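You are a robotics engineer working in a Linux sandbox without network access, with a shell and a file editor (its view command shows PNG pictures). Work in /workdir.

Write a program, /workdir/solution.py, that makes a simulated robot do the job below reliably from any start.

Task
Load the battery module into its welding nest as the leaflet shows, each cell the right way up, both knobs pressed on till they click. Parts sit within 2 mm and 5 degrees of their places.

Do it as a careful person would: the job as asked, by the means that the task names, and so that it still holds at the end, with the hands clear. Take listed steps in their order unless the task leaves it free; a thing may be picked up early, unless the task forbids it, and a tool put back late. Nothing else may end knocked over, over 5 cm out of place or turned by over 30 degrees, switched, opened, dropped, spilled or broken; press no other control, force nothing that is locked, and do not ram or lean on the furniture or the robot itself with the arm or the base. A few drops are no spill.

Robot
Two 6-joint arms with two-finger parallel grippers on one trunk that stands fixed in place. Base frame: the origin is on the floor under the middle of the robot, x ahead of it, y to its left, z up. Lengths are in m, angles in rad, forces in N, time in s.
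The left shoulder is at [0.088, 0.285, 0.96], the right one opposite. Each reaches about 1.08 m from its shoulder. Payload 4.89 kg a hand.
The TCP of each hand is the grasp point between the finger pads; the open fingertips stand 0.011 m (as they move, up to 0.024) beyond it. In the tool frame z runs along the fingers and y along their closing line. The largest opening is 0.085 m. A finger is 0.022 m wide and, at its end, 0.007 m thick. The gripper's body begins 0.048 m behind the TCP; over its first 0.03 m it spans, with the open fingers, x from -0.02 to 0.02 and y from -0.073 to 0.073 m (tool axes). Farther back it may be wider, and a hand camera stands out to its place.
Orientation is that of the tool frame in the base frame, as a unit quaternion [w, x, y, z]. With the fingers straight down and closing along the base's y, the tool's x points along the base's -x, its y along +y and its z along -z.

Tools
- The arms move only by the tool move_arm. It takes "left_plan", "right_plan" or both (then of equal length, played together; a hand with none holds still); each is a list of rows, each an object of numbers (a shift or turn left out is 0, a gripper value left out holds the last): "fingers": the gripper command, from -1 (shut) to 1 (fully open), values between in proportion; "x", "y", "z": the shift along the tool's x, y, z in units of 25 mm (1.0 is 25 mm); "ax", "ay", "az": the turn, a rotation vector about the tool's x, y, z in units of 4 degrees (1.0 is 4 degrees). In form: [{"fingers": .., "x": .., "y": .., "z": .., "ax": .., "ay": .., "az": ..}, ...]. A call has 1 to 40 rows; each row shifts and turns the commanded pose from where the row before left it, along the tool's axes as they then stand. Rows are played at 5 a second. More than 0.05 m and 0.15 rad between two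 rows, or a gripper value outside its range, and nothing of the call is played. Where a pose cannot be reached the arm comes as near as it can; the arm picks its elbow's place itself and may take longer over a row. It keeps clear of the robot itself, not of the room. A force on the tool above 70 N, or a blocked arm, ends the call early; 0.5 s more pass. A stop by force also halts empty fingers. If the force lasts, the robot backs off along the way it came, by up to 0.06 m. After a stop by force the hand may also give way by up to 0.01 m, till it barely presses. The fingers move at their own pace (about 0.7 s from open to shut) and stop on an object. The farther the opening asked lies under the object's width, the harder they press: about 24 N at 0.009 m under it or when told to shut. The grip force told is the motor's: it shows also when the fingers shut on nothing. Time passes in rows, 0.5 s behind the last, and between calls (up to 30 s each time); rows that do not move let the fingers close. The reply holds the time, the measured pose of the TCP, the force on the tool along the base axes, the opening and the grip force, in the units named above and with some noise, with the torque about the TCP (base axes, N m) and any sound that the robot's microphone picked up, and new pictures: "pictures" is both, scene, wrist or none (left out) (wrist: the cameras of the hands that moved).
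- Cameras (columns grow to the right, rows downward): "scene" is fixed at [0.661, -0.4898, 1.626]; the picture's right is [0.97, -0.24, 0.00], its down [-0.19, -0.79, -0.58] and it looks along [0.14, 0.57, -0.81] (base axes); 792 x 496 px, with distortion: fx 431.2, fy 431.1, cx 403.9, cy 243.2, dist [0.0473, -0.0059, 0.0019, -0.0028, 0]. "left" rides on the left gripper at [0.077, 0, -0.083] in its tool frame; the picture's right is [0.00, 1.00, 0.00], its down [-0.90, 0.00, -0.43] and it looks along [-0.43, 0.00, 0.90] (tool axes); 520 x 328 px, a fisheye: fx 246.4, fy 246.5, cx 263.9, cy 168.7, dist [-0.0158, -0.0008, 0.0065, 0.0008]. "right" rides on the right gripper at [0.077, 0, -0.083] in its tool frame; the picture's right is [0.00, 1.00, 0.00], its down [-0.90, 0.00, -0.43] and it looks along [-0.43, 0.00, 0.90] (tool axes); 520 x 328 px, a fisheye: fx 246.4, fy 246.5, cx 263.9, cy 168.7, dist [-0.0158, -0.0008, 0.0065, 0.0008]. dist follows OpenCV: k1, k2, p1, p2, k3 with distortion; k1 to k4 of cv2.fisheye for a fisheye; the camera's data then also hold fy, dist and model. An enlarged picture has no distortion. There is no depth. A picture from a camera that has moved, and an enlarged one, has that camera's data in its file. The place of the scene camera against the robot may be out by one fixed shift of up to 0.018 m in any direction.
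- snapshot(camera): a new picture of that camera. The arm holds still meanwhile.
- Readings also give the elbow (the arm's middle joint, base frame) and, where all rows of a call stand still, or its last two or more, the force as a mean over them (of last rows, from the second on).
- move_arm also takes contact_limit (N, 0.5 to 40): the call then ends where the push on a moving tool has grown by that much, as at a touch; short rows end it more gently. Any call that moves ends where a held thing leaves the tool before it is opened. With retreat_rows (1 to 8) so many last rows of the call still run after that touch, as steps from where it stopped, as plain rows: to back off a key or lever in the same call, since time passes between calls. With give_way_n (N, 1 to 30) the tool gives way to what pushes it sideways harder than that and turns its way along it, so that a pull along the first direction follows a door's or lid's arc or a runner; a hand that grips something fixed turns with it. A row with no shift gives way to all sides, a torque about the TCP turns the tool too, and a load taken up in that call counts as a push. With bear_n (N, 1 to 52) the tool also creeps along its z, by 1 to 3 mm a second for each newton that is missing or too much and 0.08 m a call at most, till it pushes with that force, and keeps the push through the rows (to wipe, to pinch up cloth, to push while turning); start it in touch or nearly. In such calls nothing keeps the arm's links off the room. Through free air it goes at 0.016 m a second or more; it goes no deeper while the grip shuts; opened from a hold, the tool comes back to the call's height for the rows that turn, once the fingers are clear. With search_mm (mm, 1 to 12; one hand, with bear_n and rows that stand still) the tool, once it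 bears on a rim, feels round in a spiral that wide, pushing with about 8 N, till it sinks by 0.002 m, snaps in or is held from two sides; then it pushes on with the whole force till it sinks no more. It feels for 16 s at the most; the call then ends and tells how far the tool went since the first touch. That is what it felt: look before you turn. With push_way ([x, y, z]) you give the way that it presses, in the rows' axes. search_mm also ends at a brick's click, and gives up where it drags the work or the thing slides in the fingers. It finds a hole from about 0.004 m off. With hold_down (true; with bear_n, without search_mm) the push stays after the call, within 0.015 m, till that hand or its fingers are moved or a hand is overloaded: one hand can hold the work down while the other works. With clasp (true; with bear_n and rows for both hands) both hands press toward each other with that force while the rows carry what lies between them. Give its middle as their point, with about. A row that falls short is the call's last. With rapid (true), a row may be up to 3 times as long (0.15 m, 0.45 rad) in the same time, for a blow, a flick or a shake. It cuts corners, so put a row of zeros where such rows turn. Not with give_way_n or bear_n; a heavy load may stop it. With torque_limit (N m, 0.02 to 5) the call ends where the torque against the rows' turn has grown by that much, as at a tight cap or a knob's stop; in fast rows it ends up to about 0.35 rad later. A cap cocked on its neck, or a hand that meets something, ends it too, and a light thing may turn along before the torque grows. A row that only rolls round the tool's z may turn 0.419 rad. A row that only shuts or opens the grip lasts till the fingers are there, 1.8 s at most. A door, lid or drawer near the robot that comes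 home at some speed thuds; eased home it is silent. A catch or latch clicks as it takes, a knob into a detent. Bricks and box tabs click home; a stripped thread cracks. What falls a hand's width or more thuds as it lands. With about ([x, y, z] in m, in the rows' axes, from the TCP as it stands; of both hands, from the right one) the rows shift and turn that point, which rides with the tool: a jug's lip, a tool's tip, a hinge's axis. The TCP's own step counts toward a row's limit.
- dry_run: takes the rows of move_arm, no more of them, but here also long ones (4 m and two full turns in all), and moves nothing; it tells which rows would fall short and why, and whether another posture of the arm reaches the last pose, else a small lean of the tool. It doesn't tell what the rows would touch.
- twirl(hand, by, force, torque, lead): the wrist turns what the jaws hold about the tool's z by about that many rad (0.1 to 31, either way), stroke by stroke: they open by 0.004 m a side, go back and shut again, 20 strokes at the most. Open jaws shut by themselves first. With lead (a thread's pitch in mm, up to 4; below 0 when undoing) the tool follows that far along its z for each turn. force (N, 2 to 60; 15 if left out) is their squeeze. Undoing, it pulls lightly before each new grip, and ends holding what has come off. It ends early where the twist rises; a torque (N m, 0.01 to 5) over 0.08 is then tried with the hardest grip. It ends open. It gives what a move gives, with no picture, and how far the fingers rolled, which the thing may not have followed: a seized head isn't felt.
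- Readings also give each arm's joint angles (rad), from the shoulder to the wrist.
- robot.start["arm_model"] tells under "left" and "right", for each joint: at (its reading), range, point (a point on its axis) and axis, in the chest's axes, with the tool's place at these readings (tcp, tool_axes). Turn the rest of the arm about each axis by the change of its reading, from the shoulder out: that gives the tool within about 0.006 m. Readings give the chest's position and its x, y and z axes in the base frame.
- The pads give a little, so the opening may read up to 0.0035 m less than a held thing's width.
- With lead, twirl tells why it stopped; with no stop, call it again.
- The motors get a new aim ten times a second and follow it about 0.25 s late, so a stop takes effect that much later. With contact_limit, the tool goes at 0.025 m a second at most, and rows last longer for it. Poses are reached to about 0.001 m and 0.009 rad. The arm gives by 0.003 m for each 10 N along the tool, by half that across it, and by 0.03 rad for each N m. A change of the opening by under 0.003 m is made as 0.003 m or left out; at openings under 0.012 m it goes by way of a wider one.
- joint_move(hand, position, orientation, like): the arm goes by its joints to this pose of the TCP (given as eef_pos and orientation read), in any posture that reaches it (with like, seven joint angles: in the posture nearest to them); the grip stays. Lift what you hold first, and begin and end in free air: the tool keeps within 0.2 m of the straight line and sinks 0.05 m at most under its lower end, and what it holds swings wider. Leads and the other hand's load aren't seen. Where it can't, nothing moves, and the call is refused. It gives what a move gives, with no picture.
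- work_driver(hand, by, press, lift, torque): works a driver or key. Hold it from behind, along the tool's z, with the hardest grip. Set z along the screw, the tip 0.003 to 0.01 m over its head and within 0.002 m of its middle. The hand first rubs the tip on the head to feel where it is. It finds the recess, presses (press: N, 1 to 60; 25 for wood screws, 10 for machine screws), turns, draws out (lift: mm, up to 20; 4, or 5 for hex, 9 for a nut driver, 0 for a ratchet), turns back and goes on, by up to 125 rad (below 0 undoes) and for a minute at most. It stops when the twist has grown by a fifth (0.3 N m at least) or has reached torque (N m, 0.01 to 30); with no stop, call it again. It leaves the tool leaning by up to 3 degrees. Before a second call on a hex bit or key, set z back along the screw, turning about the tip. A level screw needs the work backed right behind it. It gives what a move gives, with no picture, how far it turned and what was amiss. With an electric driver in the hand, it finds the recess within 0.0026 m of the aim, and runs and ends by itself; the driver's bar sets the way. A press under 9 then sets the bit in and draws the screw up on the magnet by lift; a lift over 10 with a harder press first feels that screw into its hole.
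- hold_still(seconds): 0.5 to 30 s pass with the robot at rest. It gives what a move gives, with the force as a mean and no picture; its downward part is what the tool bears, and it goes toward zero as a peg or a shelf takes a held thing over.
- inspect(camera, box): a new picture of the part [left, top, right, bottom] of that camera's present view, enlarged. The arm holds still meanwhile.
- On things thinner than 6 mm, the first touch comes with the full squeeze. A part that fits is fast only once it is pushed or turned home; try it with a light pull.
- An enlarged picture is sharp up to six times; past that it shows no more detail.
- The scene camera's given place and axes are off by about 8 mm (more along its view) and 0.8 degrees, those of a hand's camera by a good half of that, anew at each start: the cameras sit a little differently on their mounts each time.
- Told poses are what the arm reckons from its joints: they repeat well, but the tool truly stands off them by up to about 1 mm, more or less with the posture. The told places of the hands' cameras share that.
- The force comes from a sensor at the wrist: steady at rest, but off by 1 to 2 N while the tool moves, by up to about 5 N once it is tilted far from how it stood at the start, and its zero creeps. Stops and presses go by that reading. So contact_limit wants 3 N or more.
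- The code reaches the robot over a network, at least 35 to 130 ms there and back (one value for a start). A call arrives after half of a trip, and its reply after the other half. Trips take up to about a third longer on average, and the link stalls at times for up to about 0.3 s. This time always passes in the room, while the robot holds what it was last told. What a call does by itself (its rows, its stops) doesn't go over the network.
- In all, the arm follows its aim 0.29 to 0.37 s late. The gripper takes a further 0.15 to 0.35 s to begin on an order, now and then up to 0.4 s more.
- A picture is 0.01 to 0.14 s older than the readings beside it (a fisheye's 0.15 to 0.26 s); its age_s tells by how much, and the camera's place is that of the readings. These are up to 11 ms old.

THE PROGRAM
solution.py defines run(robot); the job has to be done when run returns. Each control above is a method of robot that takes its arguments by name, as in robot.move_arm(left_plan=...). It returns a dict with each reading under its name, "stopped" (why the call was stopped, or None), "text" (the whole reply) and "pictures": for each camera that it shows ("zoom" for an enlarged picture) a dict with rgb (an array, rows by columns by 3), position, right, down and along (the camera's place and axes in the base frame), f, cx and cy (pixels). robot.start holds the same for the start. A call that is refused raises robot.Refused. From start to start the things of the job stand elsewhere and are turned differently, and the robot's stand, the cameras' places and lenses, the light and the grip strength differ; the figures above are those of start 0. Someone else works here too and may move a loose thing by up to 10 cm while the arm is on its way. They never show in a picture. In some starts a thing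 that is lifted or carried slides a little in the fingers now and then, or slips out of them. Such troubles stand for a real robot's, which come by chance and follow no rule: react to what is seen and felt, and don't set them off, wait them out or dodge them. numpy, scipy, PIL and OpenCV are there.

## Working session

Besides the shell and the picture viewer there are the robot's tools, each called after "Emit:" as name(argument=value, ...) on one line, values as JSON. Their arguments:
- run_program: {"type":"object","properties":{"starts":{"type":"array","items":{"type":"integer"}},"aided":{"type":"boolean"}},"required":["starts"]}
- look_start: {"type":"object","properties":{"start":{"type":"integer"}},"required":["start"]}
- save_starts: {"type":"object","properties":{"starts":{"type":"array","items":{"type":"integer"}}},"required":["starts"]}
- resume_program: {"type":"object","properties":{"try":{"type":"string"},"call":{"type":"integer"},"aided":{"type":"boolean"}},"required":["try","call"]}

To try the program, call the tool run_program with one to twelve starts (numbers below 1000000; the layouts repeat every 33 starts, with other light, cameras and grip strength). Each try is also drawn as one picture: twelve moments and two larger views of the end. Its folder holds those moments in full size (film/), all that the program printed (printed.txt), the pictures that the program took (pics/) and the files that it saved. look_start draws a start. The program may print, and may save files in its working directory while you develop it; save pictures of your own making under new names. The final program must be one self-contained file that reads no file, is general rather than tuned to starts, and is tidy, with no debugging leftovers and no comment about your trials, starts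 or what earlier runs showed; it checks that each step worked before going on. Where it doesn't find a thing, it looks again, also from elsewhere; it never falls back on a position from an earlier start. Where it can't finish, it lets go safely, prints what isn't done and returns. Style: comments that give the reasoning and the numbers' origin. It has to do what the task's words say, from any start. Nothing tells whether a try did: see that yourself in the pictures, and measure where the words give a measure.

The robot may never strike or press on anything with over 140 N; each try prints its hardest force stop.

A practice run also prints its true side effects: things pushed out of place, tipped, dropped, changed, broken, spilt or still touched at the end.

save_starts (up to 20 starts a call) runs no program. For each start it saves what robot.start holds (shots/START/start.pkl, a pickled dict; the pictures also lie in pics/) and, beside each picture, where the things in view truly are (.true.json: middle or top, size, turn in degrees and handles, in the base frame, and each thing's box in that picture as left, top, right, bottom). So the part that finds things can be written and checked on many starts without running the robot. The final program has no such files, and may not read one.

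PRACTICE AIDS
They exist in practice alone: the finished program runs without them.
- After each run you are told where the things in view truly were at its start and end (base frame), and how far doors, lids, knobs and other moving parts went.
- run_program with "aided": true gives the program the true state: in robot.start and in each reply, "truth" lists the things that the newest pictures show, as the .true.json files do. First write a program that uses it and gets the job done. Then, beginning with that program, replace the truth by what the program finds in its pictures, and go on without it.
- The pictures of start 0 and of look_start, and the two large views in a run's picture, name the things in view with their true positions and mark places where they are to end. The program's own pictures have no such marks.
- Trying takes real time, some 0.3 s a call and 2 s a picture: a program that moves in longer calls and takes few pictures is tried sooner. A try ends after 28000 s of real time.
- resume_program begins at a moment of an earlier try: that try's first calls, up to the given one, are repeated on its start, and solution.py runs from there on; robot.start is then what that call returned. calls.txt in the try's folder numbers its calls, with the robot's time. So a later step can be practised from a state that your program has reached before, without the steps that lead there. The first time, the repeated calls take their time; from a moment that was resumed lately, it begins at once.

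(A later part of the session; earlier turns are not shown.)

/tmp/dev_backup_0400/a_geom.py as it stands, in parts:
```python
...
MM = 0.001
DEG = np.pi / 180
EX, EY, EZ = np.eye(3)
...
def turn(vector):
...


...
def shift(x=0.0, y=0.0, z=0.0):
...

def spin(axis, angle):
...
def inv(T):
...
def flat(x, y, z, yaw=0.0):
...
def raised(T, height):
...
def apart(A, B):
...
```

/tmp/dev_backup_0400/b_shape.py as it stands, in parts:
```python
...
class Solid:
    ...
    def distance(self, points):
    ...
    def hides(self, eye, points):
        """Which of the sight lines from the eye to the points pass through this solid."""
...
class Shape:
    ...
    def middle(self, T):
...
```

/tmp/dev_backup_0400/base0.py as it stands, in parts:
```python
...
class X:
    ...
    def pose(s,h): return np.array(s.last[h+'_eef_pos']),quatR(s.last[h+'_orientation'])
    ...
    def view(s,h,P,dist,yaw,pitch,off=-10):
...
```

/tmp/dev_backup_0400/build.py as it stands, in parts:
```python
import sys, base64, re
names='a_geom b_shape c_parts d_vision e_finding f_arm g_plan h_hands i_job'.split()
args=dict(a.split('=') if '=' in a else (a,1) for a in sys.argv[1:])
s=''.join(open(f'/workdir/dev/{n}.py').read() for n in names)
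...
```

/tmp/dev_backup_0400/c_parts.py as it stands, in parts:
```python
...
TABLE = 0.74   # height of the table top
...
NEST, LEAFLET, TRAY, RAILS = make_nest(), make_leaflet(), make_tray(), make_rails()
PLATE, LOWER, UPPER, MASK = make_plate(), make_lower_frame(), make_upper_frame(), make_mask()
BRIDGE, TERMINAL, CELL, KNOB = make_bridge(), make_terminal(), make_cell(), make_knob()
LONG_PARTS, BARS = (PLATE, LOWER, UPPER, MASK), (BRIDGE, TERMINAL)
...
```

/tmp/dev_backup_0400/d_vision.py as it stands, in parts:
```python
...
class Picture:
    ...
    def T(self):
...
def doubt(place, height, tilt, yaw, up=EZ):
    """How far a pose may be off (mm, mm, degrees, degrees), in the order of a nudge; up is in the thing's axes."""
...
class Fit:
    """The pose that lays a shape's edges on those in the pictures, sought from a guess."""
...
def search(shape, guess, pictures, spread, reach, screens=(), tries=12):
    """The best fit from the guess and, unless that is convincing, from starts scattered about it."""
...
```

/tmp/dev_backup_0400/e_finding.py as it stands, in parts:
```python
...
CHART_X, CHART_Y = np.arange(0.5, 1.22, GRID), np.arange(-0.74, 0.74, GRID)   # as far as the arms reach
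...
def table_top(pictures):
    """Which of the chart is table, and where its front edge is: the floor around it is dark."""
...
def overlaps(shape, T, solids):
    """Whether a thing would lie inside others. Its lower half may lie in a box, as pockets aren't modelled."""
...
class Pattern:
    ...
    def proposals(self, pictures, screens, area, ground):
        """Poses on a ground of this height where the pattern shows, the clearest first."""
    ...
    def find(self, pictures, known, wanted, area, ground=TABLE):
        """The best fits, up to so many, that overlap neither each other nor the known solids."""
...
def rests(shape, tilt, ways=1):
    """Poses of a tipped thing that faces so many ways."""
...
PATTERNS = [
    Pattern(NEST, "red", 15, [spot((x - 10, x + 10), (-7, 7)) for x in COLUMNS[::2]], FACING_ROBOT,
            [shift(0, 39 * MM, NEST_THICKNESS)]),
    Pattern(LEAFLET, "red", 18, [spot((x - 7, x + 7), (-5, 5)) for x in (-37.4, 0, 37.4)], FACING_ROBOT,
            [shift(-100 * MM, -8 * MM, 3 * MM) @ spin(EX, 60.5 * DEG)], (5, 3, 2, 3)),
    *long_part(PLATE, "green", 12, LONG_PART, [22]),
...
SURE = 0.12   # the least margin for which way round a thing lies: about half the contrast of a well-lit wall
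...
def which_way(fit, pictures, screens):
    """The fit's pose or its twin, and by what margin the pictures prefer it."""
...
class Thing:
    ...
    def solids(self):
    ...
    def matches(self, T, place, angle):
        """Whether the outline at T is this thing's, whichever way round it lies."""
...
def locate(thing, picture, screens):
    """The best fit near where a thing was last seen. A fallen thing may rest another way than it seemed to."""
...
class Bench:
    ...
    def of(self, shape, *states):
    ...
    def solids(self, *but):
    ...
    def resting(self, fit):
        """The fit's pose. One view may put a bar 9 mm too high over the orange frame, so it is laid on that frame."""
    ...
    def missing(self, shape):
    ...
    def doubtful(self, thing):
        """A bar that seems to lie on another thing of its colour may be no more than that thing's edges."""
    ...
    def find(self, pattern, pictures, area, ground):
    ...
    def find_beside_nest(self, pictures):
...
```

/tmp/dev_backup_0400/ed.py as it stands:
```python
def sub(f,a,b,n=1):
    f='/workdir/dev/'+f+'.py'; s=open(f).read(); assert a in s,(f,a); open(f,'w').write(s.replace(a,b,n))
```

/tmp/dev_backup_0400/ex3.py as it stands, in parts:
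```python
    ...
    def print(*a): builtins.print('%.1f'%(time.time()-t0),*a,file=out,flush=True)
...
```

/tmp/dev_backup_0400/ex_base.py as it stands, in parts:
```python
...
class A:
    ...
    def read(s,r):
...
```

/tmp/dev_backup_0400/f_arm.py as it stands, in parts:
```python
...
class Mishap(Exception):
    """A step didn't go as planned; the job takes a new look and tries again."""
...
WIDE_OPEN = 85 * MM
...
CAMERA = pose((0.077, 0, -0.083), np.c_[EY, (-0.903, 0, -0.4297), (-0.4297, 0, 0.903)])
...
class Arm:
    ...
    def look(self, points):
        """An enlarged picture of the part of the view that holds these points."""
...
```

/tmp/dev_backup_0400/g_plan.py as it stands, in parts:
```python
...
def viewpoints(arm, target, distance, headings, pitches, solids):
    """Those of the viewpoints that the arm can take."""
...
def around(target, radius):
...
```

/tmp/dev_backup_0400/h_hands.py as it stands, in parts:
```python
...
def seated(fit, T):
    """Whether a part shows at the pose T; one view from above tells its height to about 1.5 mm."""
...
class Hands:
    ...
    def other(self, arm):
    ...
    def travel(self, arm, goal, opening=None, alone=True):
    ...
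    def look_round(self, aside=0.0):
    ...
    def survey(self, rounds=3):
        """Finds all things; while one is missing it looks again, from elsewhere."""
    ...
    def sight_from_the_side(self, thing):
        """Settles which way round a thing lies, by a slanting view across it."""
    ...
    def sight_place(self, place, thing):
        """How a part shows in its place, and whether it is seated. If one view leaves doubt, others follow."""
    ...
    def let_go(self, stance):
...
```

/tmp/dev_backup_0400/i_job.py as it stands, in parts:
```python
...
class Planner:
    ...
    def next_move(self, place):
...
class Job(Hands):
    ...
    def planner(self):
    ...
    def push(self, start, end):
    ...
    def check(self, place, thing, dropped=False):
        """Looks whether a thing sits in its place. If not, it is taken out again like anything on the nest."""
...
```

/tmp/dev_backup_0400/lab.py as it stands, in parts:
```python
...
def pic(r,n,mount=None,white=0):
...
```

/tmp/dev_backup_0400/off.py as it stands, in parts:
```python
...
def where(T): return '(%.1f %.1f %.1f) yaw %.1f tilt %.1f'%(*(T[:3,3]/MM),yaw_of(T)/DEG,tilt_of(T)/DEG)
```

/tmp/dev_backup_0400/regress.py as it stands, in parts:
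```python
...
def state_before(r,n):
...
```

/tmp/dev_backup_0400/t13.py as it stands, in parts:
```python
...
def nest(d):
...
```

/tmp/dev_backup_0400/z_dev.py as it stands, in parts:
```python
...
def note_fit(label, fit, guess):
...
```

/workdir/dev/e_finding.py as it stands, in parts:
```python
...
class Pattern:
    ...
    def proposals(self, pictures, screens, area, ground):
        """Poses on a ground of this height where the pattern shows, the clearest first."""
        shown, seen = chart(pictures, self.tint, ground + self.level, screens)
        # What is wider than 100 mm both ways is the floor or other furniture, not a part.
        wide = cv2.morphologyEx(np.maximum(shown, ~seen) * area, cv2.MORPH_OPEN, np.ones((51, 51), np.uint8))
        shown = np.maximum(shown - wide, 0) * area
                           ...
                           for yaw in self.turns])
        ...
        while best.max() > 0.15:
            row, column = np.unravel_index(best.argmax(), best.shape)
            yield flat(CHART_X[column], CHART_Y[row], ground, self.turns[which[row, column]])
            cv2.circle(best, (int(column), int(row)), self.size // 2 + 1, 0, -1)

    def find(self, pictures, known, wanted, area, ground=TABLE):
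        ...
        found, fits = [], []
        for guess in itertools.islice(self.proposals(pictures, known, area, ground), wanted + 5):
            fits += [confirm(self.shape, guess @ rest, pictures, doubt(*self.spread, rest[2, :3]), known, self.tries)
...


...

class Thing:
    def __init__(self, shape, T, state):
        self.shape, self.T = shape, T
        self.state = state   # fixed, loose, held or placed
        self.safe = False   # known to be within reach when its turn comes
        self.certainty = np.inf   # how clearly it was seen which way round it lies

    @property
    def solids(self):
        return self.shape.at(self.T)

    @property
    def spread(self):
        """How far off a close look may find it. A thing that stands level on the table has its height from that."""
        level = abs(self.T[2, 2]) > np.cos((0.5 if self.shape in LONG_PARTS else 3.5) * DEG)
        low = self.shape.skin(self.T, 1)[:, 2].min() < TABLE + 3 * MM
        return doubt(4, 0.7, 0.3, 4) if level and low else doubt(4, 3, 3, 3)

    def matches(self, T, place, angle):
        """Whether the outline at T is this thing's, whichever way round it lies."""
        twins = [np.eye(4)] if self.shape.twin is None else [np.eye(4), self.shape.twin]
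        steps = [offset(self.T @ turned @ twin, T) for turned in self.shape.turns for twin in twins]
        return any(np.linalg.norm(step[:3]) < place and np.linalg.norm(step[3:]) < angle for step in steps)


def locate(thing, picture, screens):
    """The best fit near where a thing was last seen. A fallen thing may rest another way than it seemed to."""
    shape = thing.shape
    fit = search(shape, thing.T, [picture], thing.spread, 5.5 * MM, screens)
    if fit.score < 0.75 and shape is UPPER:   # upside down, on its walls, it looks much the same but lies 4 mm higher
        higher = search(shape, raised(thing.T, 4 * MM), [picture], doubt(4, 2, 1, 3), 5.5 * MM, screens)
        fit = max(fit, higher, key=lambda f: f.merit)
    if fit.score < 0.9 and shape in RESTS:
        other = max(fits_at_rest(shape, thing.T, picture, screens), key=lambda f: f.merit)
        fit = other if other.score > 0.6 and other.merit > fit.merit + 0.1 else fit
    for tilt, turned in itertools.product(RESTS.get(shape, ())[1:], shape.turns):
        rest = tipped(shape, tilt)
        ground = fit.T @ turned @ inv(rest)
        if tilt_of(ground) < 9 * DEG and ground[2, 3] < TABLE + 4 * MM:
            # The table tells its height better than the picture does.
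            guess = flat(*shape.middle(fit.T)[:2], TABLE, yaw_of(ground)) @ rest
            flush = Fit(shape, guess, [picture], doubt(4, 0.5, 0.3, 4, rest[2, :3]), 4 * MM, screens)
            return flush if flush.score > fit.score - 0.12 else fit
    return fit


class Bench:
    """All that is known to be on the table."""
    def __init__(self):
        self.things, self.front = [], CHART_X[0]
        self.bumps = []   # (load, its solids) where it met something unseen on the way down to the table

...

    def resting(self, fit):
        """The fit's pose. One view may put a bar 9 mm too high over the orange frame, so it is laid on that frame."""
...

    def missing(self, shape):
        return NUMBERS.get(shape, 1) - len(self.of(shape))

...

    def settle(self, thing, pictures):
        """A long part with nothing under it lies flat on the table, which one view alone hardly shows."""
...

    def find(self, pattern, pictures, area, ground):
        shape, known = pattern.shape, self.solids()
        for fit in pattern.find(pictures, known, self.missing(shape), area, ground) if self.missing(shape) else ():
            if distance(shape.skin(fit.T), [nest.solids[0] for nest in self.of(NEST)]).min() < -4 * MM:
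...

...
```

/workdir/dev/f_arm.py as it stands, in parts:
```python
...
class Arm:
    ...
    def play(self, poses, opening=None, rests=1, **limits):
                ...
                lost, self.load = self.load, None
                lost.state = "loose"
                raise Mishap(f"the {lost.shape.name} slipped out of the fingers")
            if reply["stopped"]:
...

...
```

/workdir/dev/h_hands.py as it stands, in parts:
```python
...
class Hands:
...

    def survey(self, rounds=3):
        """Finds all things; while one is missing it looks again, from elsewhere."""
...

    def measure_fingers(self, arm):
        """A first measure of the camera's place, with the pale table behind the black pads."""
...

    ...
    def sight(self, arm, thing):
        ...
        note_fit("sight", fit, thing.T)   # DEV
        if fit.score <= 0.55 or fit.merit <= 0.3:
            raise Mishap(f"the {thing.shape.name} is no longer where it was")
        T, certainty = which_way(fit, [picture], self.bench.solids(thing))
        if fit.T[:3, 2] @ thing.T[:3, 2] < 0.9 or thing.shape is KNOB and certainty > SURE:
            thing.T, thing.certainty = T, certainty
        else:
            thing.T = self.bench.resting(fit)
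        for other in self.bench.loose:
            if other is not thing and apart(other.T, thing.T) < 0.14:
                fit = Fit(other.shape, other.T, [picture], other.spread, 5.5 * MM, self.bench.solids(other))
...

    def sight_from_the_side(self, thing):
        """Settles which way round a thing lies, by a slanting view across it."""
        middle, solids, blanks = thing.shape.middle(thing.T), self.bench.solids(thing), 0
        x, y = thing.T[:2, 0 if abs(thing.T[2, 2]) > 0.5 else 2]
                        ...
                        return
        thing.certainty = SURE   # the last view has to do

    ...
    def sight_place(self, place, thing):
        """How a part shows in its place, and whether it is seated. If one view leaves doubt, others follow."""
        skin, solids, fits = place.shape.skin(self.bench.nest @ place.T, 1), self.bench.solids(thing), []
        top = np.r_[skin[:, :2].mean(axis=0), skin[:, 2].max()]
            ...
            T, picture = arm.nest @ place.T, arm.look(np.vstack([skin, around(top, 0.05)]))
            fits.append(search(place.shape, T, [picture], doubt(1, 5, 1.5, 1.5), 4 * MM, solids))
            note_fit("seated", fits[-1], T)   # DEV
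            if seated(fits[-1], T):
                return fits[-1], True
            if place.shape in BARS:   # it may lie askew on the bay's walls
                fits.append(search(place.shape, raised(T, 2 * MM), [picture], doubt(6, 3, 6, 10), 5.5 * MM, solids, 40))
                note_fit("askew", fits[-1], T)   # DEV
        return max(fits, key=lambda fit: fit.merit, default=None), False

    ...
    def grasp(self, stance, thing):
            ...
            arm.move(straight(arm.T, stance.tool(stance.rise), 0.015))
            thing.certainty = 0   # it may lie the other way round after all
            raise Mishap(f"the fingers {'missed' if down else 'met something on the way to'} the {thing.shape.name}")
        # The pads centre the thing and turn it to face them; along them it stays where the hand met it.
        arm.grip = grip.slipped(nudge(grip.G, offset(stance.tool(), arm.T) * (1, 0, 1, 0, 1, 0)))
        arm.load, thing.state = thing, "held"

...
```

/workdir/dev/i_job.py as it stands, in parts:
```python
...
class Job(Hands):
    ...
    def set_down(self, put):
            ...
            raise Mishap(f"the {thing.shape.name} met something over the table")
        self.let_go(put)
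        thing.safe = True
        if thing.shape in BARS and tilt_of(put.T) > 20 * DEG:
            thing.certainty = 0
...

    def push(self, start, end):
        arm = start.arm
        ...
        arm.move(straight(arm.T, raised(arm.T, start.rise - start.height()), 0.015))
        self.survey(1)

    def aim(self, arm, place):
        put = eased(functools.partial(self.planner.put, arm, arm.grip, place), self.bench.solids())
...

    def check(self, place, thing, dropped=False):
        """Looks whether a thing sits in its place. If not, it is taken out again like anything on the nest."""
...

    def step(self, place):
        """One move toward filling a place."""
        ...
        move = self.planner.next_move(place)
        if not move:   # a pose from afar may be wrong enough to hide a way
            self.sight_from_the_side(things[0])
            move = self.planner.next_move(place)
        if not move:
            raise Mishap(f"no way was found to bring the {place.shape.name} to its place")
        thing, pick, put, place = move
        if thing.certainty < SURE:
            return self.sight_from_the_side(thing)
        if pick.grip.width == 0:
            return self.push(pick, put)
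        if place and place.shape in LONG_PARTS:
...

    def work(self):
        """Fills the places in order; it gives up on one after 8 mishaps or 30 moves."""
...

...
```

```bash
cd /workdir; export OPENBLAS_NUM_THREADS=1; grep -n "def state_before" -A14 dev/regress.py; cat > /tmp/t1.py <<'EOF'
import sys; sys.argv=['x']
exec(open('/workdir/dev/regress.py').read())
note=lambda *a:None
def case(r,c,ns,shape,near):
    j=state_before(r,c); b=j.bench
    t=min(b.of(shape,'loose'),key=lambda t:np.linalg.norm(t.T[:2,3]-near))
    return j,t,[pic(r,n) for n in ns],b.solids(t)
cases=[case('041_start124',586,(530,586),TERMINAL,(0.726,-0.083)),case('041_start127',165,(83,165),PLATE,(0.857,-0.143)),case('041_start133',323,(323,343),CELL,(0.82,0.225))]
for j,t,ps,sc in cases:
    shape=t.shape; mid=pose(shape.solids[0].T[:3,3]); rng=np.random.default_rng(0)
    for reach in (8,12):
        t0=time.time(); out=[]
        for i in range(200):
            if shape in LONG_PARTS: turned=pose(rotation=turn(rng.normal(0,6*DEG,3)))@spin(EX,rng.uniform(0,2*np.pi))
            else: turned=pose(rotation=Rotation.random(random_state=rng).as_matrix())
            start=pose(rng.normal(0,4*MM,3))@t.T@mid@turned@inv(mid)
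            f=Fit(shape,start,ps,doubt(12,12,30,30),reach*MM,sc); out.append(f)
        out.sort(key=lambda f:-f.merit)
        print(shape.name,reach,where(t.T),'%.0fs'%(time.time()-t0))
        for f in out[:8]: print('   %.2f %.2f'%(f.score,f.merit),where(f.T),np.round(shape.middle(f.T)*1000))
EOF
python3 /tmp/t1.py
```

```text
5:def state_before(r,n):
6-    s=[f for f in sorted(glob.glob(R(r)+'/meta/*.state')) if int(os.path.basename(f)[:4])<=n]
7-    return job_from(s[-1]) if s else None
8-def records(labels,names,runs='0{19,20,21,22}'):
9-    for f in sorted(glob.glob('/workdir/runs/*/meta/*.fit')):
10-        r=f.split('/')[3]
11-        if int(r[:3])<16: continue
12-        label=os.path.basename(f)[5:-4]
13-        if label not in labels: continue
14-        d=pickle.load(open(f,'rb'))
15-        if d['shape'] in names and d['pics']:
16-            n=d['pics'][0]; j=state_before(r,n)
17-            if not j: continue
18-            sh=_SHAPES[d['shape']]; c=[t for t in j.bench.of(sh,'loose')]
19-            if not c: continue
terminal bus bar 8 (726.0 -83.6 740.0) yaw -47.7 tilt 0.0 12s
   0.99 0.99 (729.3 -87.1 750.1) yaw 132.4 tilt 63.0 [729. -86. 751.]
   0.57 0.56 (729.6 -86.8 749.2) yaw 120.9 tilt 62.8 [729. -86. 750.]
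   0.55 0.55 (725.6 -83.3 749.1) yaw -46.7 tilt 22.7 [725. -83. 750.]
   0.55 0.55 (725.6 -83.3 749.1) yaw -46.7 tilt 22.7 [725. -83. 750.]
   0.46 0.46 (726.0 -83.0 750.9) yaw -51.1 tilt 25.1 [726. -83. 752.]
   0.45 0.45 (720.7 -79.4 756.0) yaw -47.6 tilt 117.0 [721. -80. 756.]
   0.47 0.45 (726.0 -84.4 755.6) yaw 137.1 tilt 167.0 [726. -84. 755.]
   0.44 0.44 (731.4 -84.1 727.7) yaw 44.1 tilt 126.1 [731. -84. 727.]
terminal bus bar 12 (726.0 -83.6 740.0) yaw -47.7 tilt 0.0 14s
   0.99 0.99 (729.3 -87.1 750.1) yaw 132.4 tilt 63.0 [729. -86. 751.]
   0.99 0.99 (729.3 -87.1 750.1) yaw 132.4 tilt 63.0 [729. -86. 751.]
   0.99 0.99 (729.3 -87.1 750.1) yaw 132.4 tilt 63.0 [729. -86. 751.]
   0.99 0.99 (729.3 -87.1 750.1) yaw 132.4 tilt 63.0 [729. -86. 751.]
   0.71 0.71 (728.1 -85.7 751.0) yaw 132.9 tilt 116.7 [729. -86. 751.]
   0.66 0.63 (727.9 -85.6 751.0) yaw 133.2 tilt 118.9 [729. -86. 750.]
   0.59 0.59 (725.1 -83.0 755.9) yaw 132.8 tilt 153.8 [725. -83. 755.]
   0.59 0.59 (725.1 -83.0 755.9) yaw 132.7 tilt 153.7 [725. -83. 755.]
insulating plate 8 (859.4 -143.1 740.0) yaw -179.9 tilt 0.0 14s
   0.94 0.87 (857.1 -143.8 749.8) yaw -179.9 tilt 24.3 [ 857. -145.  752.]
   0.93 0.87 (857.1 -143.8 749.8) yaw -179.9 tilt 24.3 [ 857. -145.  752.]
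   0.93 0.87 (857.1 -143.8 749.8) yaw -179.9 tilt 24.3 [ 857. -145.  752.]
   0.93 0.87 (857.3 -143.8 749.4) yaw -179.9 tilt 24.0 [ 857. -145.  751.]
   0.93 0.87 (857.1 -143.8 749.8) yaw -179.9 tilt 24.3 [ 857. -145.  752.]
   0.93 0.87 (857.1 -143.8 749.8) yaw -179.9 tilt 24.3 [ 857. -145.  752.]
   0.93 0.87 (857.2 -143.8 749.7) yaw -179.9 tilt 24.2 [ 857. -145.  752.]
   0.93 0.87 (857.1 -143.8 749.8) yaw -179.9 tilt 24.3 [ 857. -145.  752.]
insulating plate 12 (859.4 -143.1 740.0) yaw -179.9 tilt 0.0 16s
   0.94 0.87 (857.2 -143.8 749.5) yaw -179.9 tilt 24.0 [ 857. -145.  751.]
   0.94 0.87 (857.2 -143.8 749.5) yaw -179.9 tilt 24.1 [ 857. -145.  751.]
   0.94 0.87 (857.1 -143.8 749.8) yaw -179.9 tilt 24.3 [ 857. -145.  752.]
   0.94 0.87 (857.2 -143.8 749.5) yaw -179.9 tilt 24.1 [ 857. -145.  751.]
   0.94 0.87 (857.2 -143.8 749.6) yaw -179.9 tilt 24.1 [ 857. -145.  751.]
   0.94 0.87 (857.3 -143.8 749.4) yaw -179.9 tilt 24.0 [ 857. -145.  751.]
   0.94 0.87 (857.3 -143.8 749.5) yaw -179.9 tilt 24.0 [ 857. -145.  751.]
   0.94 0.87 (857.3 -143.8 749.5) yaw -179.9 tilt 24.0 [ 857. -145.  751.]
battery cell 8 (816.0 225.9 740.0) yaw 0.0 tilt 0.0 15s
   0.94 0.81 (828.4 237.5 750.2) yaw -170.9 tilt 16.6 [821. 231. 784.]
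   0.94 0.81 (828.4 237.5 750.0) yaw -137.9 tilt 16.6 [821. 231. 784.]
   0.94 0.81 (828.6 237.3 750.6) yaw -133.2 tilt 16.8 [821. 231. 784.]
   0.94 0.81 (828.8 237.3 750.2) yaw -124.2 tilt 16.8 [821. 231. 784.]
   0.94 0.81 (828.6 237.3 750.2) yaw 161.7 tilt 16.7 [821. 231. 784.]
   0.94 0.81 (828.7 237.3 750.0) yaw -5.9 tilt 16.7 [821. 231. 784.]
   0.91 0.79 (825.6 239.1 750.1) yaw 111.4 tilt 16.1 [820. 231. 784.]
   0.87 0.74 (825.2 239.1 750.2) yaw 115.0 tilt 15.9 [819. 231. 784.]
battery cell 12 (816.0 225.9 740.0) yaw 0.0 tilt 0.0 17s
   0.94 0.81 (828.5 237.3 750.2) yaw 46.6 tilt 16.6 [821. 231. 784.]
   0.94 0.81 (828.8 237.2 750.3) yaw -106.9 tilt 16.7 [821. 231. 784.]
   0.94 0.81 (828.5 237.4 749.9) yaw 30.1 tilt 16.6 [821. 231. 783.]
   0.94 0.81 (828.4 237.5 750.2) yaw 132.4 tilt 16.6 [821. 231. 784.]
   0.94 0.81 (828.6 237.3 750.3) yaw 167.4 tilt 16.7 [821. 231. 784.]
   0.85 0.73 (827.6 226.1 747.8) yaw -126.0 tilt 11.3 [821. 225. 782.]
   0.82 0.70 (824.5 235.7 749.2) yaw 76.6 tilt 13.2 [819. 230. 783.]
   0.39 0.35 (804.2 237.6 750.0) yaw -11.1 tilt 13.8 [809. 231. 784.]
```

```bash
cd /workdir; export OPENBLAS_NUM_THREADS=1; sed -n '/^def unit/,/^def yaw_of/p' dev/a_geom.py; sed -n 1,36p dev/a_geom.py; cat > /tmp/e2.py <<'EOF'
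exec(open('/workdir/dev/ed.py').read())
import re
def cut(f,a,b):
    p='/workdir/dev/'+f+'.py'; s=open(p).read(); i=s.index(a); j=s.index(b,i); open(p,'w').write(s[:i]+s[j:])
# ---- finding
sub('e_finding','''        """Poses on a ground of this height where the pattern shows, the clearest first."""''','''        """How clearly the pattern shows on a ground of this height, and at what pose; the clearest first."""''')
sub('e_finding','''            yield flat(CHART_X[column]''','''            yield best.max(), flat(CHART_X[column]''')
sub('e_finding','''        for guess in itertools.islice(self.proposals(''','''        for _, guess in itertools.islice(self.proposals(''')
sub('e_finding','''class Thing:
    def __init__(self, shape, T, state):
        self.shape, self.T = shape, T
        self.state = state   # fixed, loose, held or placed
''','''def fit_any_way(shape, guess, pictures, screens):
    """The fit that best suits views from several sides, however the thing has come to lie near the guess."""
    middle, random = pose(shape.solids[0].T[:3, 3]), np.random.default_rng(0)
    best = Fit(shape, guess, pictures, doubt(5, 5, 10, 10), 5.5 * MM, screens)
    for scatter in np.geomspace(3, 16, 500) * MM:   # about one start in fifty ends at the true pose
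        if best.score > 0.88 and best.merit > 0.6:
            break
        if random.random() < 0.25:
            base, turned = best.T, turn(random.normal(0, 8 * DEG, 3))
        elif shape in LONG_PARTS:   # its length shows plainly, so it is mostly rolled about that
            base, turned = guess, turn(random.normal(0, 9 * DEG, 3)) @ turn(EX * random.uniform(-np.pi, np.pi))
        else:
            base, turned = guess, Rotation.from_quat(random.normal(size=4)).as_matrix()
        start = pose(random.normal(0, scatter, 3)) @ base @ middle @ pose(rotation=turned) @ inv(middle)
        fit = Fit(shape, start, pictures, doubt(12, 12, 30, 30), 12 * MM, screens)
        if (fit.merit > best.merit and shape.skin(fit.T, 1)[:, 2].min() > TABLE - 3 * MM
                and not overlaps(shape, fit.T, screens)):
            best = fit
    return best


# How far a thing's pose is trusted: hardly, as for one in a usual pose, or as measured from several sides.
GUESSED, SEEN, EXAMINED = range(3)


class Thing:
    def __init__(self, shape, T, state, trust=SEEN):
        self.shape, self.T, self.trust = shape, T, trust
        self.state = state   # fixed, loose, held or placed
''')
sub('e_finding','''    shape = thing.shape
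    fit = search(shape, thing.T, [picture], thing.spread, 5.5 * MM, screens)
''','''    shape = thing.shape
    if thing.trust == EXAMINED:   # one view can add little to that
        return Fit(shape, thing.T, [picture], doubt(1.5, 0.7, 0.7, 1), 4 * MM, screens)
    fit = search(shape, thing.T, [picture], thing.spread, 5.5 * MM, screens)
''')
cut('e_finding','    def resting(self, fit):','    def missing(self, shape):')
cut('e_finding','    @property\n    def incomplete(self):','    def settle(self, thing, pictures):')
sub('e_finding','    def settle(self, thing, pictures):','''    @property
    def incomplete(self):
        return any(self.missing(pattern.shape) for pattern in PATTERNS)

    def searches(self):
        """The patterns of what is missing, each with an area and the height of the ground there, in turn."""
        grounds = [(self.table, 0)]
        if self.of(NEST):   # what has fallen may lie on the nest, tray or a flat part, or on the stack
            on_nest = np.hypot(CHART_X - self.nest[0, 3], (CHART_Y[:, None] - self.nest[1, 3]) / 2) < 0.07
            grounds += [(self.table, 16)] + [(on_nest, height) for height in (39, 89, 110)]
        for (area, height), pattern in itertools.product(grounds, PATTERNS[2:]):
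            hidden = pattern.shape in BARS and height > 16 and self.of(UPPER, "placed")   # copper on orange
            if self.missing(pattern.shape) and not hidden:
                yield pattern, area, TABLE + height * MM

    def known(self, shape):
        """The solids where no thing of this shape is to be found."""
        return self.solids() + [solid for t in self.phantoms if t.shape is shape for solid in t.solids]

    def take_stock(self, pictures):
        """Finds all loose things anew, and the fixtures that aren't known yet. Returns those not found again."""
        self.table, self.front = table_top(pictures)
        before, self.things = self.loose, [t for t in self.things if t.state != "loose"]
        for pattern in PATTERNS[:2]:
            self.find(pictures, pattern, self.table, TABLE)
        for pattern, area, ground in self.searches():
            if pattern.shape is CELL and self.of(NEST):   # the long parts that cover the rails are known by now
                self.find_beside_nest(pictures)
            self.find(pictures, pattern, area, ground)
        unseen = list(before)
        for thing in self.loose:
            self.settle(thing, pictures)
            thing.trust = GUESSED if before or self.doubtful(thing) else SEEN
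            for old in unseen:   # what is known of a thing that hasn't moved still holds
                if old.shape is thing.shape and old.trust != GUESSED and old.matches(thing.T, 6 * MM, 9 * DEG):
                    thing.trust = old.trust
                    if old.trust == EXAMINED or old.certainty > thing.certainty:
                        thing.T, thing.certainty = old.T, old.certainty
                    unseen.remove(old)
                    break
        return unseen

    def leads(self, pictures):
        """Where a missing thing's colour shows, though its edges fit none of its usual poses; the clearest first."""
        leads = [(clearness, Thing(pattern.shape, guess @ pattern.rests[0], "loose"))
                 for pattern, area, ground in self.searches() for clearness, guess
                 in itertools.islice(pattern.proposals(pictures, self.known(pattern.shape), area, ground), 3)]
        return [lead for _, lead in sorted(leads, key=lambda item: -item[0])]

    def wanted(self, lead):
        """Whether such a thing is missing and hasn't been sought there in vain."""
        tried = [t.shape.middle(t.T) - lead.shape.middle(lead.T) for t in self.phantoms if t.shape is lead.shape]
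        return self.missing(lead.shape) and all(np.linalg.norm(step) > 0.015 for step in tried)

    def drop(self, thing):
        """Lowers a thing that was lost in the air till it meets the table or another thing."""
        skin, solids = thing.shape.skin(thing.T), self.solids(thing)
        while skin[:, 2].min() > TABLE + 2 * MM and distance(skin, solids).min() > 2 * MM:
            skin, thing.T = skin - 2 * MM * EZ, raised(thing.T, -2 * MM)

    def settle(self, thing, pictures):''')
sub('e_finding','''    def find(self, pattern, pictures, area, ground):
        shape, known = pattern.shape, self.solids()
''','''    def find(self, pictures, pattern, area, ground):
        shape, known = pattern.shape, self.known(pattern.shape)
''')
sub('e_finding','''        self.things, self.front = [], CHART_X[0]
''','''        self.things, self.table, self.front = [], None, CHART_X[0]
        self.phantoms = []   # what seemed to show from afar in this survey, but didn't from close by
''')
# ---- arm
sub('f_arm','''                lost.state = "loose"
''','''                lost.T, lost.state, lost.trust = self.T @ inv(self.grip.G), "loose", GUESSED
''')
# ---- hands
cut('h_hands','    def survey(self, rounds=3):','    def measure_fingers(self, arm):')
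sub('h_hands','    def measure_fingers(self, arm):','''    def survey(self, *hints):
        """Finds all things. What has moved, and where a missing thing might be, is examined from close by."""
        bench, pictures = self.bench, []
        bench.phantoms = []
        for last in (False, False, True):
            pictures += self.look_round(next(self.asides))
            unseen = bench.take_stock(pictures)
            for thing in bench.loose:
                if thing.trust == GUESSED and not self.examine(thing):
                    bench.things.remove(thing)
                    bench.phantoms.append(thing)
            leads = itertools.islice(filter(bench.wanted, bench.leads(pictures)), 4) if last else ()
            for lead in itertools.chain(filter(bench.wanted, [*unseen, *hints]), leads):
                (bench.things if self.examine(lead) else bench.phantoms).append(lead)
            if not bench.incomplete:
                return

    def views(self, thing, reach, headings, pitches):
        """The arms and poses from which a camera has a thing's middle in plain view; the nearer arm first."""
        middle, solids = thing.shape.middle(thing.T), self.bench.solids(thing)
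        screens = [solid for solid in solids if solid.distance(middle[None])[0] > 0]
        for arm in sorted(self.arms, key=lambda a: -a.side * middle[1]):
            for T in viewpoints(arm, middle, reach, headings, pitches, solids):
                if not any(solid.hides((T @ arm.mount)[:3, 3], middle[None])[0] for solid in screens):
                    yield arm, T

    def examine(self, thing):
        """Finds a thing's pose by views from three sides, even if it leans on another. Returns whether it is there."""
        shape, solids, pictures = thing.shape, self.bench.solids(thing), []
        middle, radius = shape.middle(thing.T), shape.solids[0].radius
        views = list(self.views(thing, 0.21 + radius, np.arange(0, 360, 30) * DEG, (0, -12, -24)))
        views = [(arm, T) for arm, T in views if arm is views[0][0]]
        eye = lambda view: (view[1] @ CAMERA)[:3, 3]
        for _ in views[:3]:   # the steepest view first, then each as far from the others as can be
            arm, T = max(views, key=lambda view: min([np.linalg.norm(eye(view) - p.eye) for p in pictures] or [eye(view)[2]]))
            self.travel(arm, T, WIDE_OPEN)
            pictures.append(arm.look(around(middle, radius + 0.025)))
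        fit = fit_any_way(shape, thing.T, pictures, solids)
        note_fit("examine", fit, thing.T)   # DEV
        if fit.score <= 0.55 or fit.merit <= 0.3 or overlaps(shape, fit.T, solids):
            return False
        (thing.T, thing.certainty), thing.trust = which_way(fit, pictures, solids), EXAMINED
        return True

    def measure_fingers(self, arm):''')
sub('h_hands','''        if fit.score <= 0.55 or fit.merit <= 0.3:
            raise Mishap(f"the {thing.shape.name} is no longer where it was")
''','''        if fit.score <= 0.55 or fit.merit <= 0.3:
            thing.trust = GUESSED
            raise Mishap(f"the {thing.shape.name} is no longer where it was")
''')
sub('h_hands','thing.T = self.bench.resting(fit)','thing.T = fit.T')
sub('h_hands','''            if other is not thing and apart(other.T, thing.T) < 0.14:''','''            if other is not thing and other.trust == SEEN and apart(other.T, thing.T) < 0.14:''')
cut('h_hands','''        middle, solids, blanks = thing.shape.middle(thing.T)''','''        thing.certainty = SURE   # the last view''')
sub('h_hands','''        thing.certainty = SURE   # the last view''','''        solids, blanks = self.bench.solids(thing), 0
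        x, y = thing.T[:2, 0 if abs(thing.T[2, 2]) > 0.5 else 2]
        for arm, T in self.views(thing, 0.25, np.arctan2(y, x) + np.array([0, 180, 30, -30, 150, 210]) * DEG, (-25,)):
            self.travel(arm, T, WIDE_OPEN)
            picture = arm.look(thing.shape.skin(thing.T, 1))
            fit = locate(thing, picture, solids)
            note_fit("side", fit, thing.T)   # DEV
            if fit.score < 0.45:
                thing.trust = GUESSED
                raise Mishap(f"the {thing.shape.name} is no longer where it was")
            thing.T, certainty = which_way(fit, [picture], solids)
            note("certainty", certainty)   # DEV
            if fit.score < 0.6:   # a poor fit may lay the faint edges on others
                continue
            thing.certainty, blanks = certainty, blanks + (certainty < SURE / 2)
            if thing.shape is UPPER and blanks == 3:   # in plain view, yet without walls: it lies on them
                thing.T, thing.certainty = thing.T @ shift(z=12 * MM) @ spin(EX, np.pi), np.inf
            if thing.certainty > SURE:
                return
        thing.certainty = SURE   # the last view''')
cut('h_hands','''            if place.shape in BARS:   # it may lie askew''','''        return max(fits, key=lambda fit: fit.merit, default=None), False''')
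sub('h_hands','''        """How a part shows in its place, and whether it is seated. If one view leaves doubt, others follow."""
        skin, solids, fits = place.shape.skin(self.bench.nest @ place.T, 1), self.bench.solids(thing), []''','''        """The fit that shows a part seated in its place, or None. If one view leaves doubt, others follow."""
        skin, solids = place.shape.skin(self.bench.nest @ place.T, 1), self.bench.solids(thing)''')
sub('h_hands','''            fits.append(search(place.shape, T, [picture], doubt(1, 5, 1.5, 1.5), 4 * MM, solids))
            note_fit("seated", fits[-1], T)   # DEV
            if seated(fits[-1], T):
                return fits[-1], True
        return max(fits, key=lambda fit: fit.merit, default=None), False''','''            fit = search(place.shape, T, [picture], doubt(1, 5, 1.5, 1.5), 4 * MM, solids)
            note_fit("seated", fit, T)   # DEV
            if seated(fit, T):
                return fit
        return None''')
sub('h_hands','''            thing.certainty = 0   # it may lie the other way round after all
''','''            thing.trust = GUESSED
''')
sub('h_hands','''        arm.load, thing.state = thing, "held"''','''        arm.load, thing.state, thing.trust = thing, "held", SEEN''')
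# ---- job
sub('i_job','''    def push(self, start, end):''','''    def push(self, thing, start, end):''')
sub('i_job','''        self.survey(1)

    def aim''','''        thing.T, thing.trust = end.T, GUESSED
        self.survey()

    def aim''')
cut('i_job','    def check(self, place, thing, dropped=False):','    def step(self, place):')
sub('i_job','    def step(self, place):','''    def check(self, place, thing):
        """Looks whether a thing sits in its place. If not, it will be taken out again like anything on the nest."""
        fit = self.sight_place(place, thing)
        if not fit:
            thing.trust = min(thing.trust, GUESSED) if thing.trust != EXAMINED else EXAMINED
            raise Mishap(f"the {place.shape.name} doesn't sit right in its place")
        if place.shape is UPPER:   # a bar that lay the other way round would have been missed by the fingers
            T, certainty = which_way(fit, [fit.sets[0].picture], self.bench.solids(thing))
            note("which way", T is fit.T, certainty)   # DEV
            if T is not fit.T and certainty > SURE:
                thing.T = T
                return
        thing.T, thing.state, place.thing = self.bench.nest @ place.T, "placed", thing

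    def step(self, place):''')
sub('i_job','''            thing.trust = min(thing.trust, GUESSED) if thing.trust != EXAMINED else EXAMINED
''','')
sub('i_job','''        self.let_go(put)
        self.check(place, thing)''','''        self.let_go(put)
        thing.trust = GUESSED   # till it has been seen there
        self.check(place, thing)''')
sub('i_job','''                thing.T = T
                return
''','''                thing.T, thing.trust = T, SEEN
                return
''')
sub('i_job','''        if not move:   # a pose from afar may be wrong enough to hide a way
            self.sight_from_the_side(things[0])
            move = self.planner.next_move(place)
        if not move:
            raise Mishap(f"no way was found to bring the {place.shape.name} to its place")
        thing, pick, put, place = move
''','''        if not move:
            things[0].trust = GUESSED   # a pose from afar may be wrong enough to hide a way
            raise Mishap(f"no way was found to bring the {place.shape.name} to its place")
        thing, pick, put, place = move
        if pick.grip.width == 0 and thing.trust != EXAMINED:
            thing.trust = GUESSED
            return self.survey()
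''')
sub('i_job','return self.push(pick, put)','return self.push(thing, pick, put)')
cut('i_job','''        self.survey(1)
        T = self.bench.nest @ place.T''','    def work(self):')
sub('i_job','    def work(self):','''        for thing in self.bench.loose:
            if thing.trust == GUESSED:
                self.bench.drop(thing)
        T = self.bench.nest @ place.T
        self.survey(Thing(place.shape, T, "loose"))
        # A knob has to be heard, and a bar with one edge on its bay's wall looks all but seated: these go in anew.
        for thing in self.bench.of(place.shape, "loose") if place.shape not in (KNOB, *BARS) else ():
            if thing.matches(T, 5 * MM, 12 * DEG):
                with contextlib.suppress(Mishap):
                    self.check(place, thing)

    def work(self):''')
EOF
python3 /tmp/e2.py; python3 dev/build.py; grep -n "survey(" dev/*.py | grep -v "^dev/[a-i]_"; cat dev/z_dev.py | sed -n 1,110p
```

```text
def unit(v):
    v = np.asarray(v, float)
    return v / np.maximum(np.linalg.norm(v, axis=-1, keepdims=True), 1e-12)


def yaw_of(T):
"""Loads the battery module into its welding nest, in the order of the leaflet.

    insulating plate, lower frame (sleeves up), ten cells (red end up where the nest is marked +),
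    upper frame (narrow bay at the right), terminal bar (tab outward), two bridge bars, welding mask,
    and two knobs that are pressed onto the posts till they click.

The parts' play is a few tenths of a millimetre, far less than the cameras' given places are good for. So:

  * Each hand's camera is first measured against its own finger pads and the nest.
  * Every thing has a model of its edges. Colour proposes where it is; fitting the edges gives its pose.
  * A part is looked at just before it is gripped, again in the fingers, and again in its place. It is
    lowered by feel, giving way to its guide.
  * Grips are chosen from a list by reach and clearance. A cell that must be turned over changes hands;
    a part that can't go straight to its place goes by way of a free spot on the table.
  * Whatever fails (a part has moved, slipped or doesn't seat) raises Mishap: the hands are cleared,
    the table is surveyed anew, and the work goes on from what is then seen.
"""

import contextlib
import functools
import itertools

import cv2
import numpy as np
from scipy.ndimage import binary_opening
from scipy.spatial.transform import Rotation

MM = 0.001
DEG = np.pi / 180
EX, EY, EZ = np.eye(3)


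# ----------------------------------------------------------------------------------------------
# Poses are 4 x 4 matrices.
# ----------------------------------------------------------------------------------------------

2594 lines
dev/x2.py:35:    self.survey(1)
dev/x3.py:27:    self.survey(1)
dev/x3.py:38:    self.survey(1)
dev/x5.py:6:    job.survey()


# ---- development only ----
import pickle, time, base64, os
RESUME = None
STOP_AT = None
_T0 = time.time()
_S = dict(calls=0, t=0.0, pics=0, log=None, start=None)


def note(*a):
    if _S['log'] is None:
        _S['log'] = open('log.txt', 'w')
    print('%4d c%d t%.0f' % (time.time() - _T0, _S['calls'], _S['t']), *a, file=_S['log'], flush=True)


def where(T):
    return '(%.1f %.1f %.1f) yaw %.1f tilt %.1f' % (*(T[:3, 3] / MM), yaw_of(T) / DEG, tilt_of(T) / DEG)


def step_text(s):
    return '[%.1f %.1f %.1f | %.2f %.2f %.2f]' % (*(s[:3] / MM), *(s[3:] / DEG))


def grip_text(s):
    T = s.tool()
    return 'G(%.0f %.0f %.0f) pitch %.0f heading %.0f open %.0f gap %.1f cost %.2f+%.2f' % (
        *(s.grip.G[:3, 3] / MM), np.arcsin(np.clip(T[2, 0], -1, 1)) / DEG, yaw_of(T) / DEG, s.grip.opening / MM, s.gap / MM, s.grip.cost, s.cost)


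class _Watch:
    def __init__(self, robot):
        self._robot, self.start, self.Refused = robot, robot.start, robot.Refused
        if RESUME:
            saved = pickle.loads(base64.b64decode(RESUME))
            self.start = {**robot.start, **saved['start']}
            _S['calls'] = saved['calls']
        _S['start'] = {k: self.start[k] for k in ('arm_model', 'chest position')}
        _S['start']['pictures'] = {h: {k: (np.zeros(v.shape[:2] + (0,)) if k == 'rgb' else v) for k, v in self.start['pictures'][h].items()} for h in ('left', 'right')}

    def __getattr__(self, name):
        def call(**kw):
            reply = getattr(self._robot, name)(**kw)
            _S['calls'] += 1
            _S['t'] = reply.get('t', _S['t'])
            return reply
        return call


def watch(robot):
    return _Watch(robot)


def note_move(arm, rows, limits):
    r, h = arm.reply, arm.name
    known = ('t:', 'left_', 'right_', 'chest', 'left joints', 'right joints')
    extra = ' / '.join(l for l in r['text'].splitlines() if l.strip() and not l.startswith(known))
    note('  ', h[0], '%dr' % rows, limits or '', '(%.1f %.1f %.1f)' % tuple(arm.T[:3, 3] / MM), 'err', step_text(offset(arm.aim, arm.T)),
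         'F', r[h + '_contact_force'], 'M', r[h + '_wrist_torque'], 'w %.1f' % (arm.width / MM), r[h + '_finger_force'], extra[:400], 'STOP' if r['stopped'] else '')


def note_picture(arm, picture, reply):
    d = reply['pictures']['zoom']
    picture.number = _S['calls']
    os.makedirs('meta', exist_ok=True)
    pickle.dump(dict(f=d['f'], cx=d['cx'], cy=d['cy'], tool=picture.tool, mount=picture.mount, white=picture.white, width=arm.width, hand=arm.name,
                     jpg=cv2.imencode('.jpg', np.asarray(d['rgb']), [cv2.IMWRITE_JPEG_QUALITY, 97])[1].tobytes()), open('meta/%04d.pkl' % picture.number, 'wb'))


def note_fit(label, fit, guess):
    sets = getattr(fit, 'sets', [])
    note('fit', label, fit.shape.name, 'score %.2f merit %.2f n %d' % (fit.score, fit.merit, fit.count), 'moved', step_text(offset(guess, fit.T)),
         'err', step_text(np.minimum(fit.error, 1)), where(fit.T), 'pics', [m.picture.number for m in sets])
    os.makedirs('fits', exist_ok=True)
    for m in sets:
        p = m.picture
        im = np.clip(np.maximum(p.image, 0) ** 0.7 * 200, 0, 255).astype(np.uint8)
        ok = m.found & (np.abs(m.miss(fit.T)) < 0.3 * MM + 0.5 * m.pixel)
        for a, o in zip(p.pixels(apply(fit.T, m.point)), ok):
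            cv2.circle(im, tuple(int(round(v * 16)) for v in a), 18, (0, 255, 0) if o else (255, 0, 255), -1, cv2.LINE_AA, 4)
        cv2.putText(im, '%d %s %.2f' % (p.number, label, fit.score), (4, 16), 0, 0.55, (255, 255, 0), 2)
        cv2.imwrite('fits/%04d_%s.jpg' % (p.number, label), im[..., ::-1])
    pickle.dump(dict(shape=fit.shape.name, T=fit.T, guess=guess, pics=[m.picture.number for m in sets]), open('meta/%04d_%s.fit' % (_S['calls'], label), 'wb'))


_SHAPES = {s.name: s for s in (NEST, LEAFLET, TRAY, RAILS, PLATE, LOWER, UPPER, MASK, BRIDGE, TERMINAL, CELL, KNOB)}


def checkpoint(job):
    b = job.bench
    state = dict(calls=_S['calls'], start=_S['start'], front=b.front, things=[(t.shape.name, t.T, t.state, t.certainty) for t in b.things],
                 arms=[dict(mount=a.mount, white=a.white, nest=a.nest, T=a.T) for a in job.arms],
                 plus=[p.T[2, 2] > 0 for p in job.places[2:7]], placed=[b.things.index(p.thing) if p.thing else None for p in job.places])
    os.makedirs('meta', exist_ok=True)
    pickle.dump(state, open('meta/%04d.state' % _S['calls'], 'wb'))
    todo = [i for i, p in enumerate(job.places) if not p.thing]
    note('=== checkpoint', job.places[todo[0]].name if todo else 'end')
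    if STOP_AT is not None and todo and todo[0] >= STOP_AT:
        raise Impasse('dev stop')


def restore(job, state=None):
    if not RESUME and not state:
        return False
    state = state or pickle.loads(base64.b64decode(RESUME))
    job.bench.front = state['front']
    job.bench.things = []
    for name, T, s, c in state['things']:
        job.bench.things.append(Thing(_SHAPES[name], T, s))
        job.bench.things[-1].certainty = c
```

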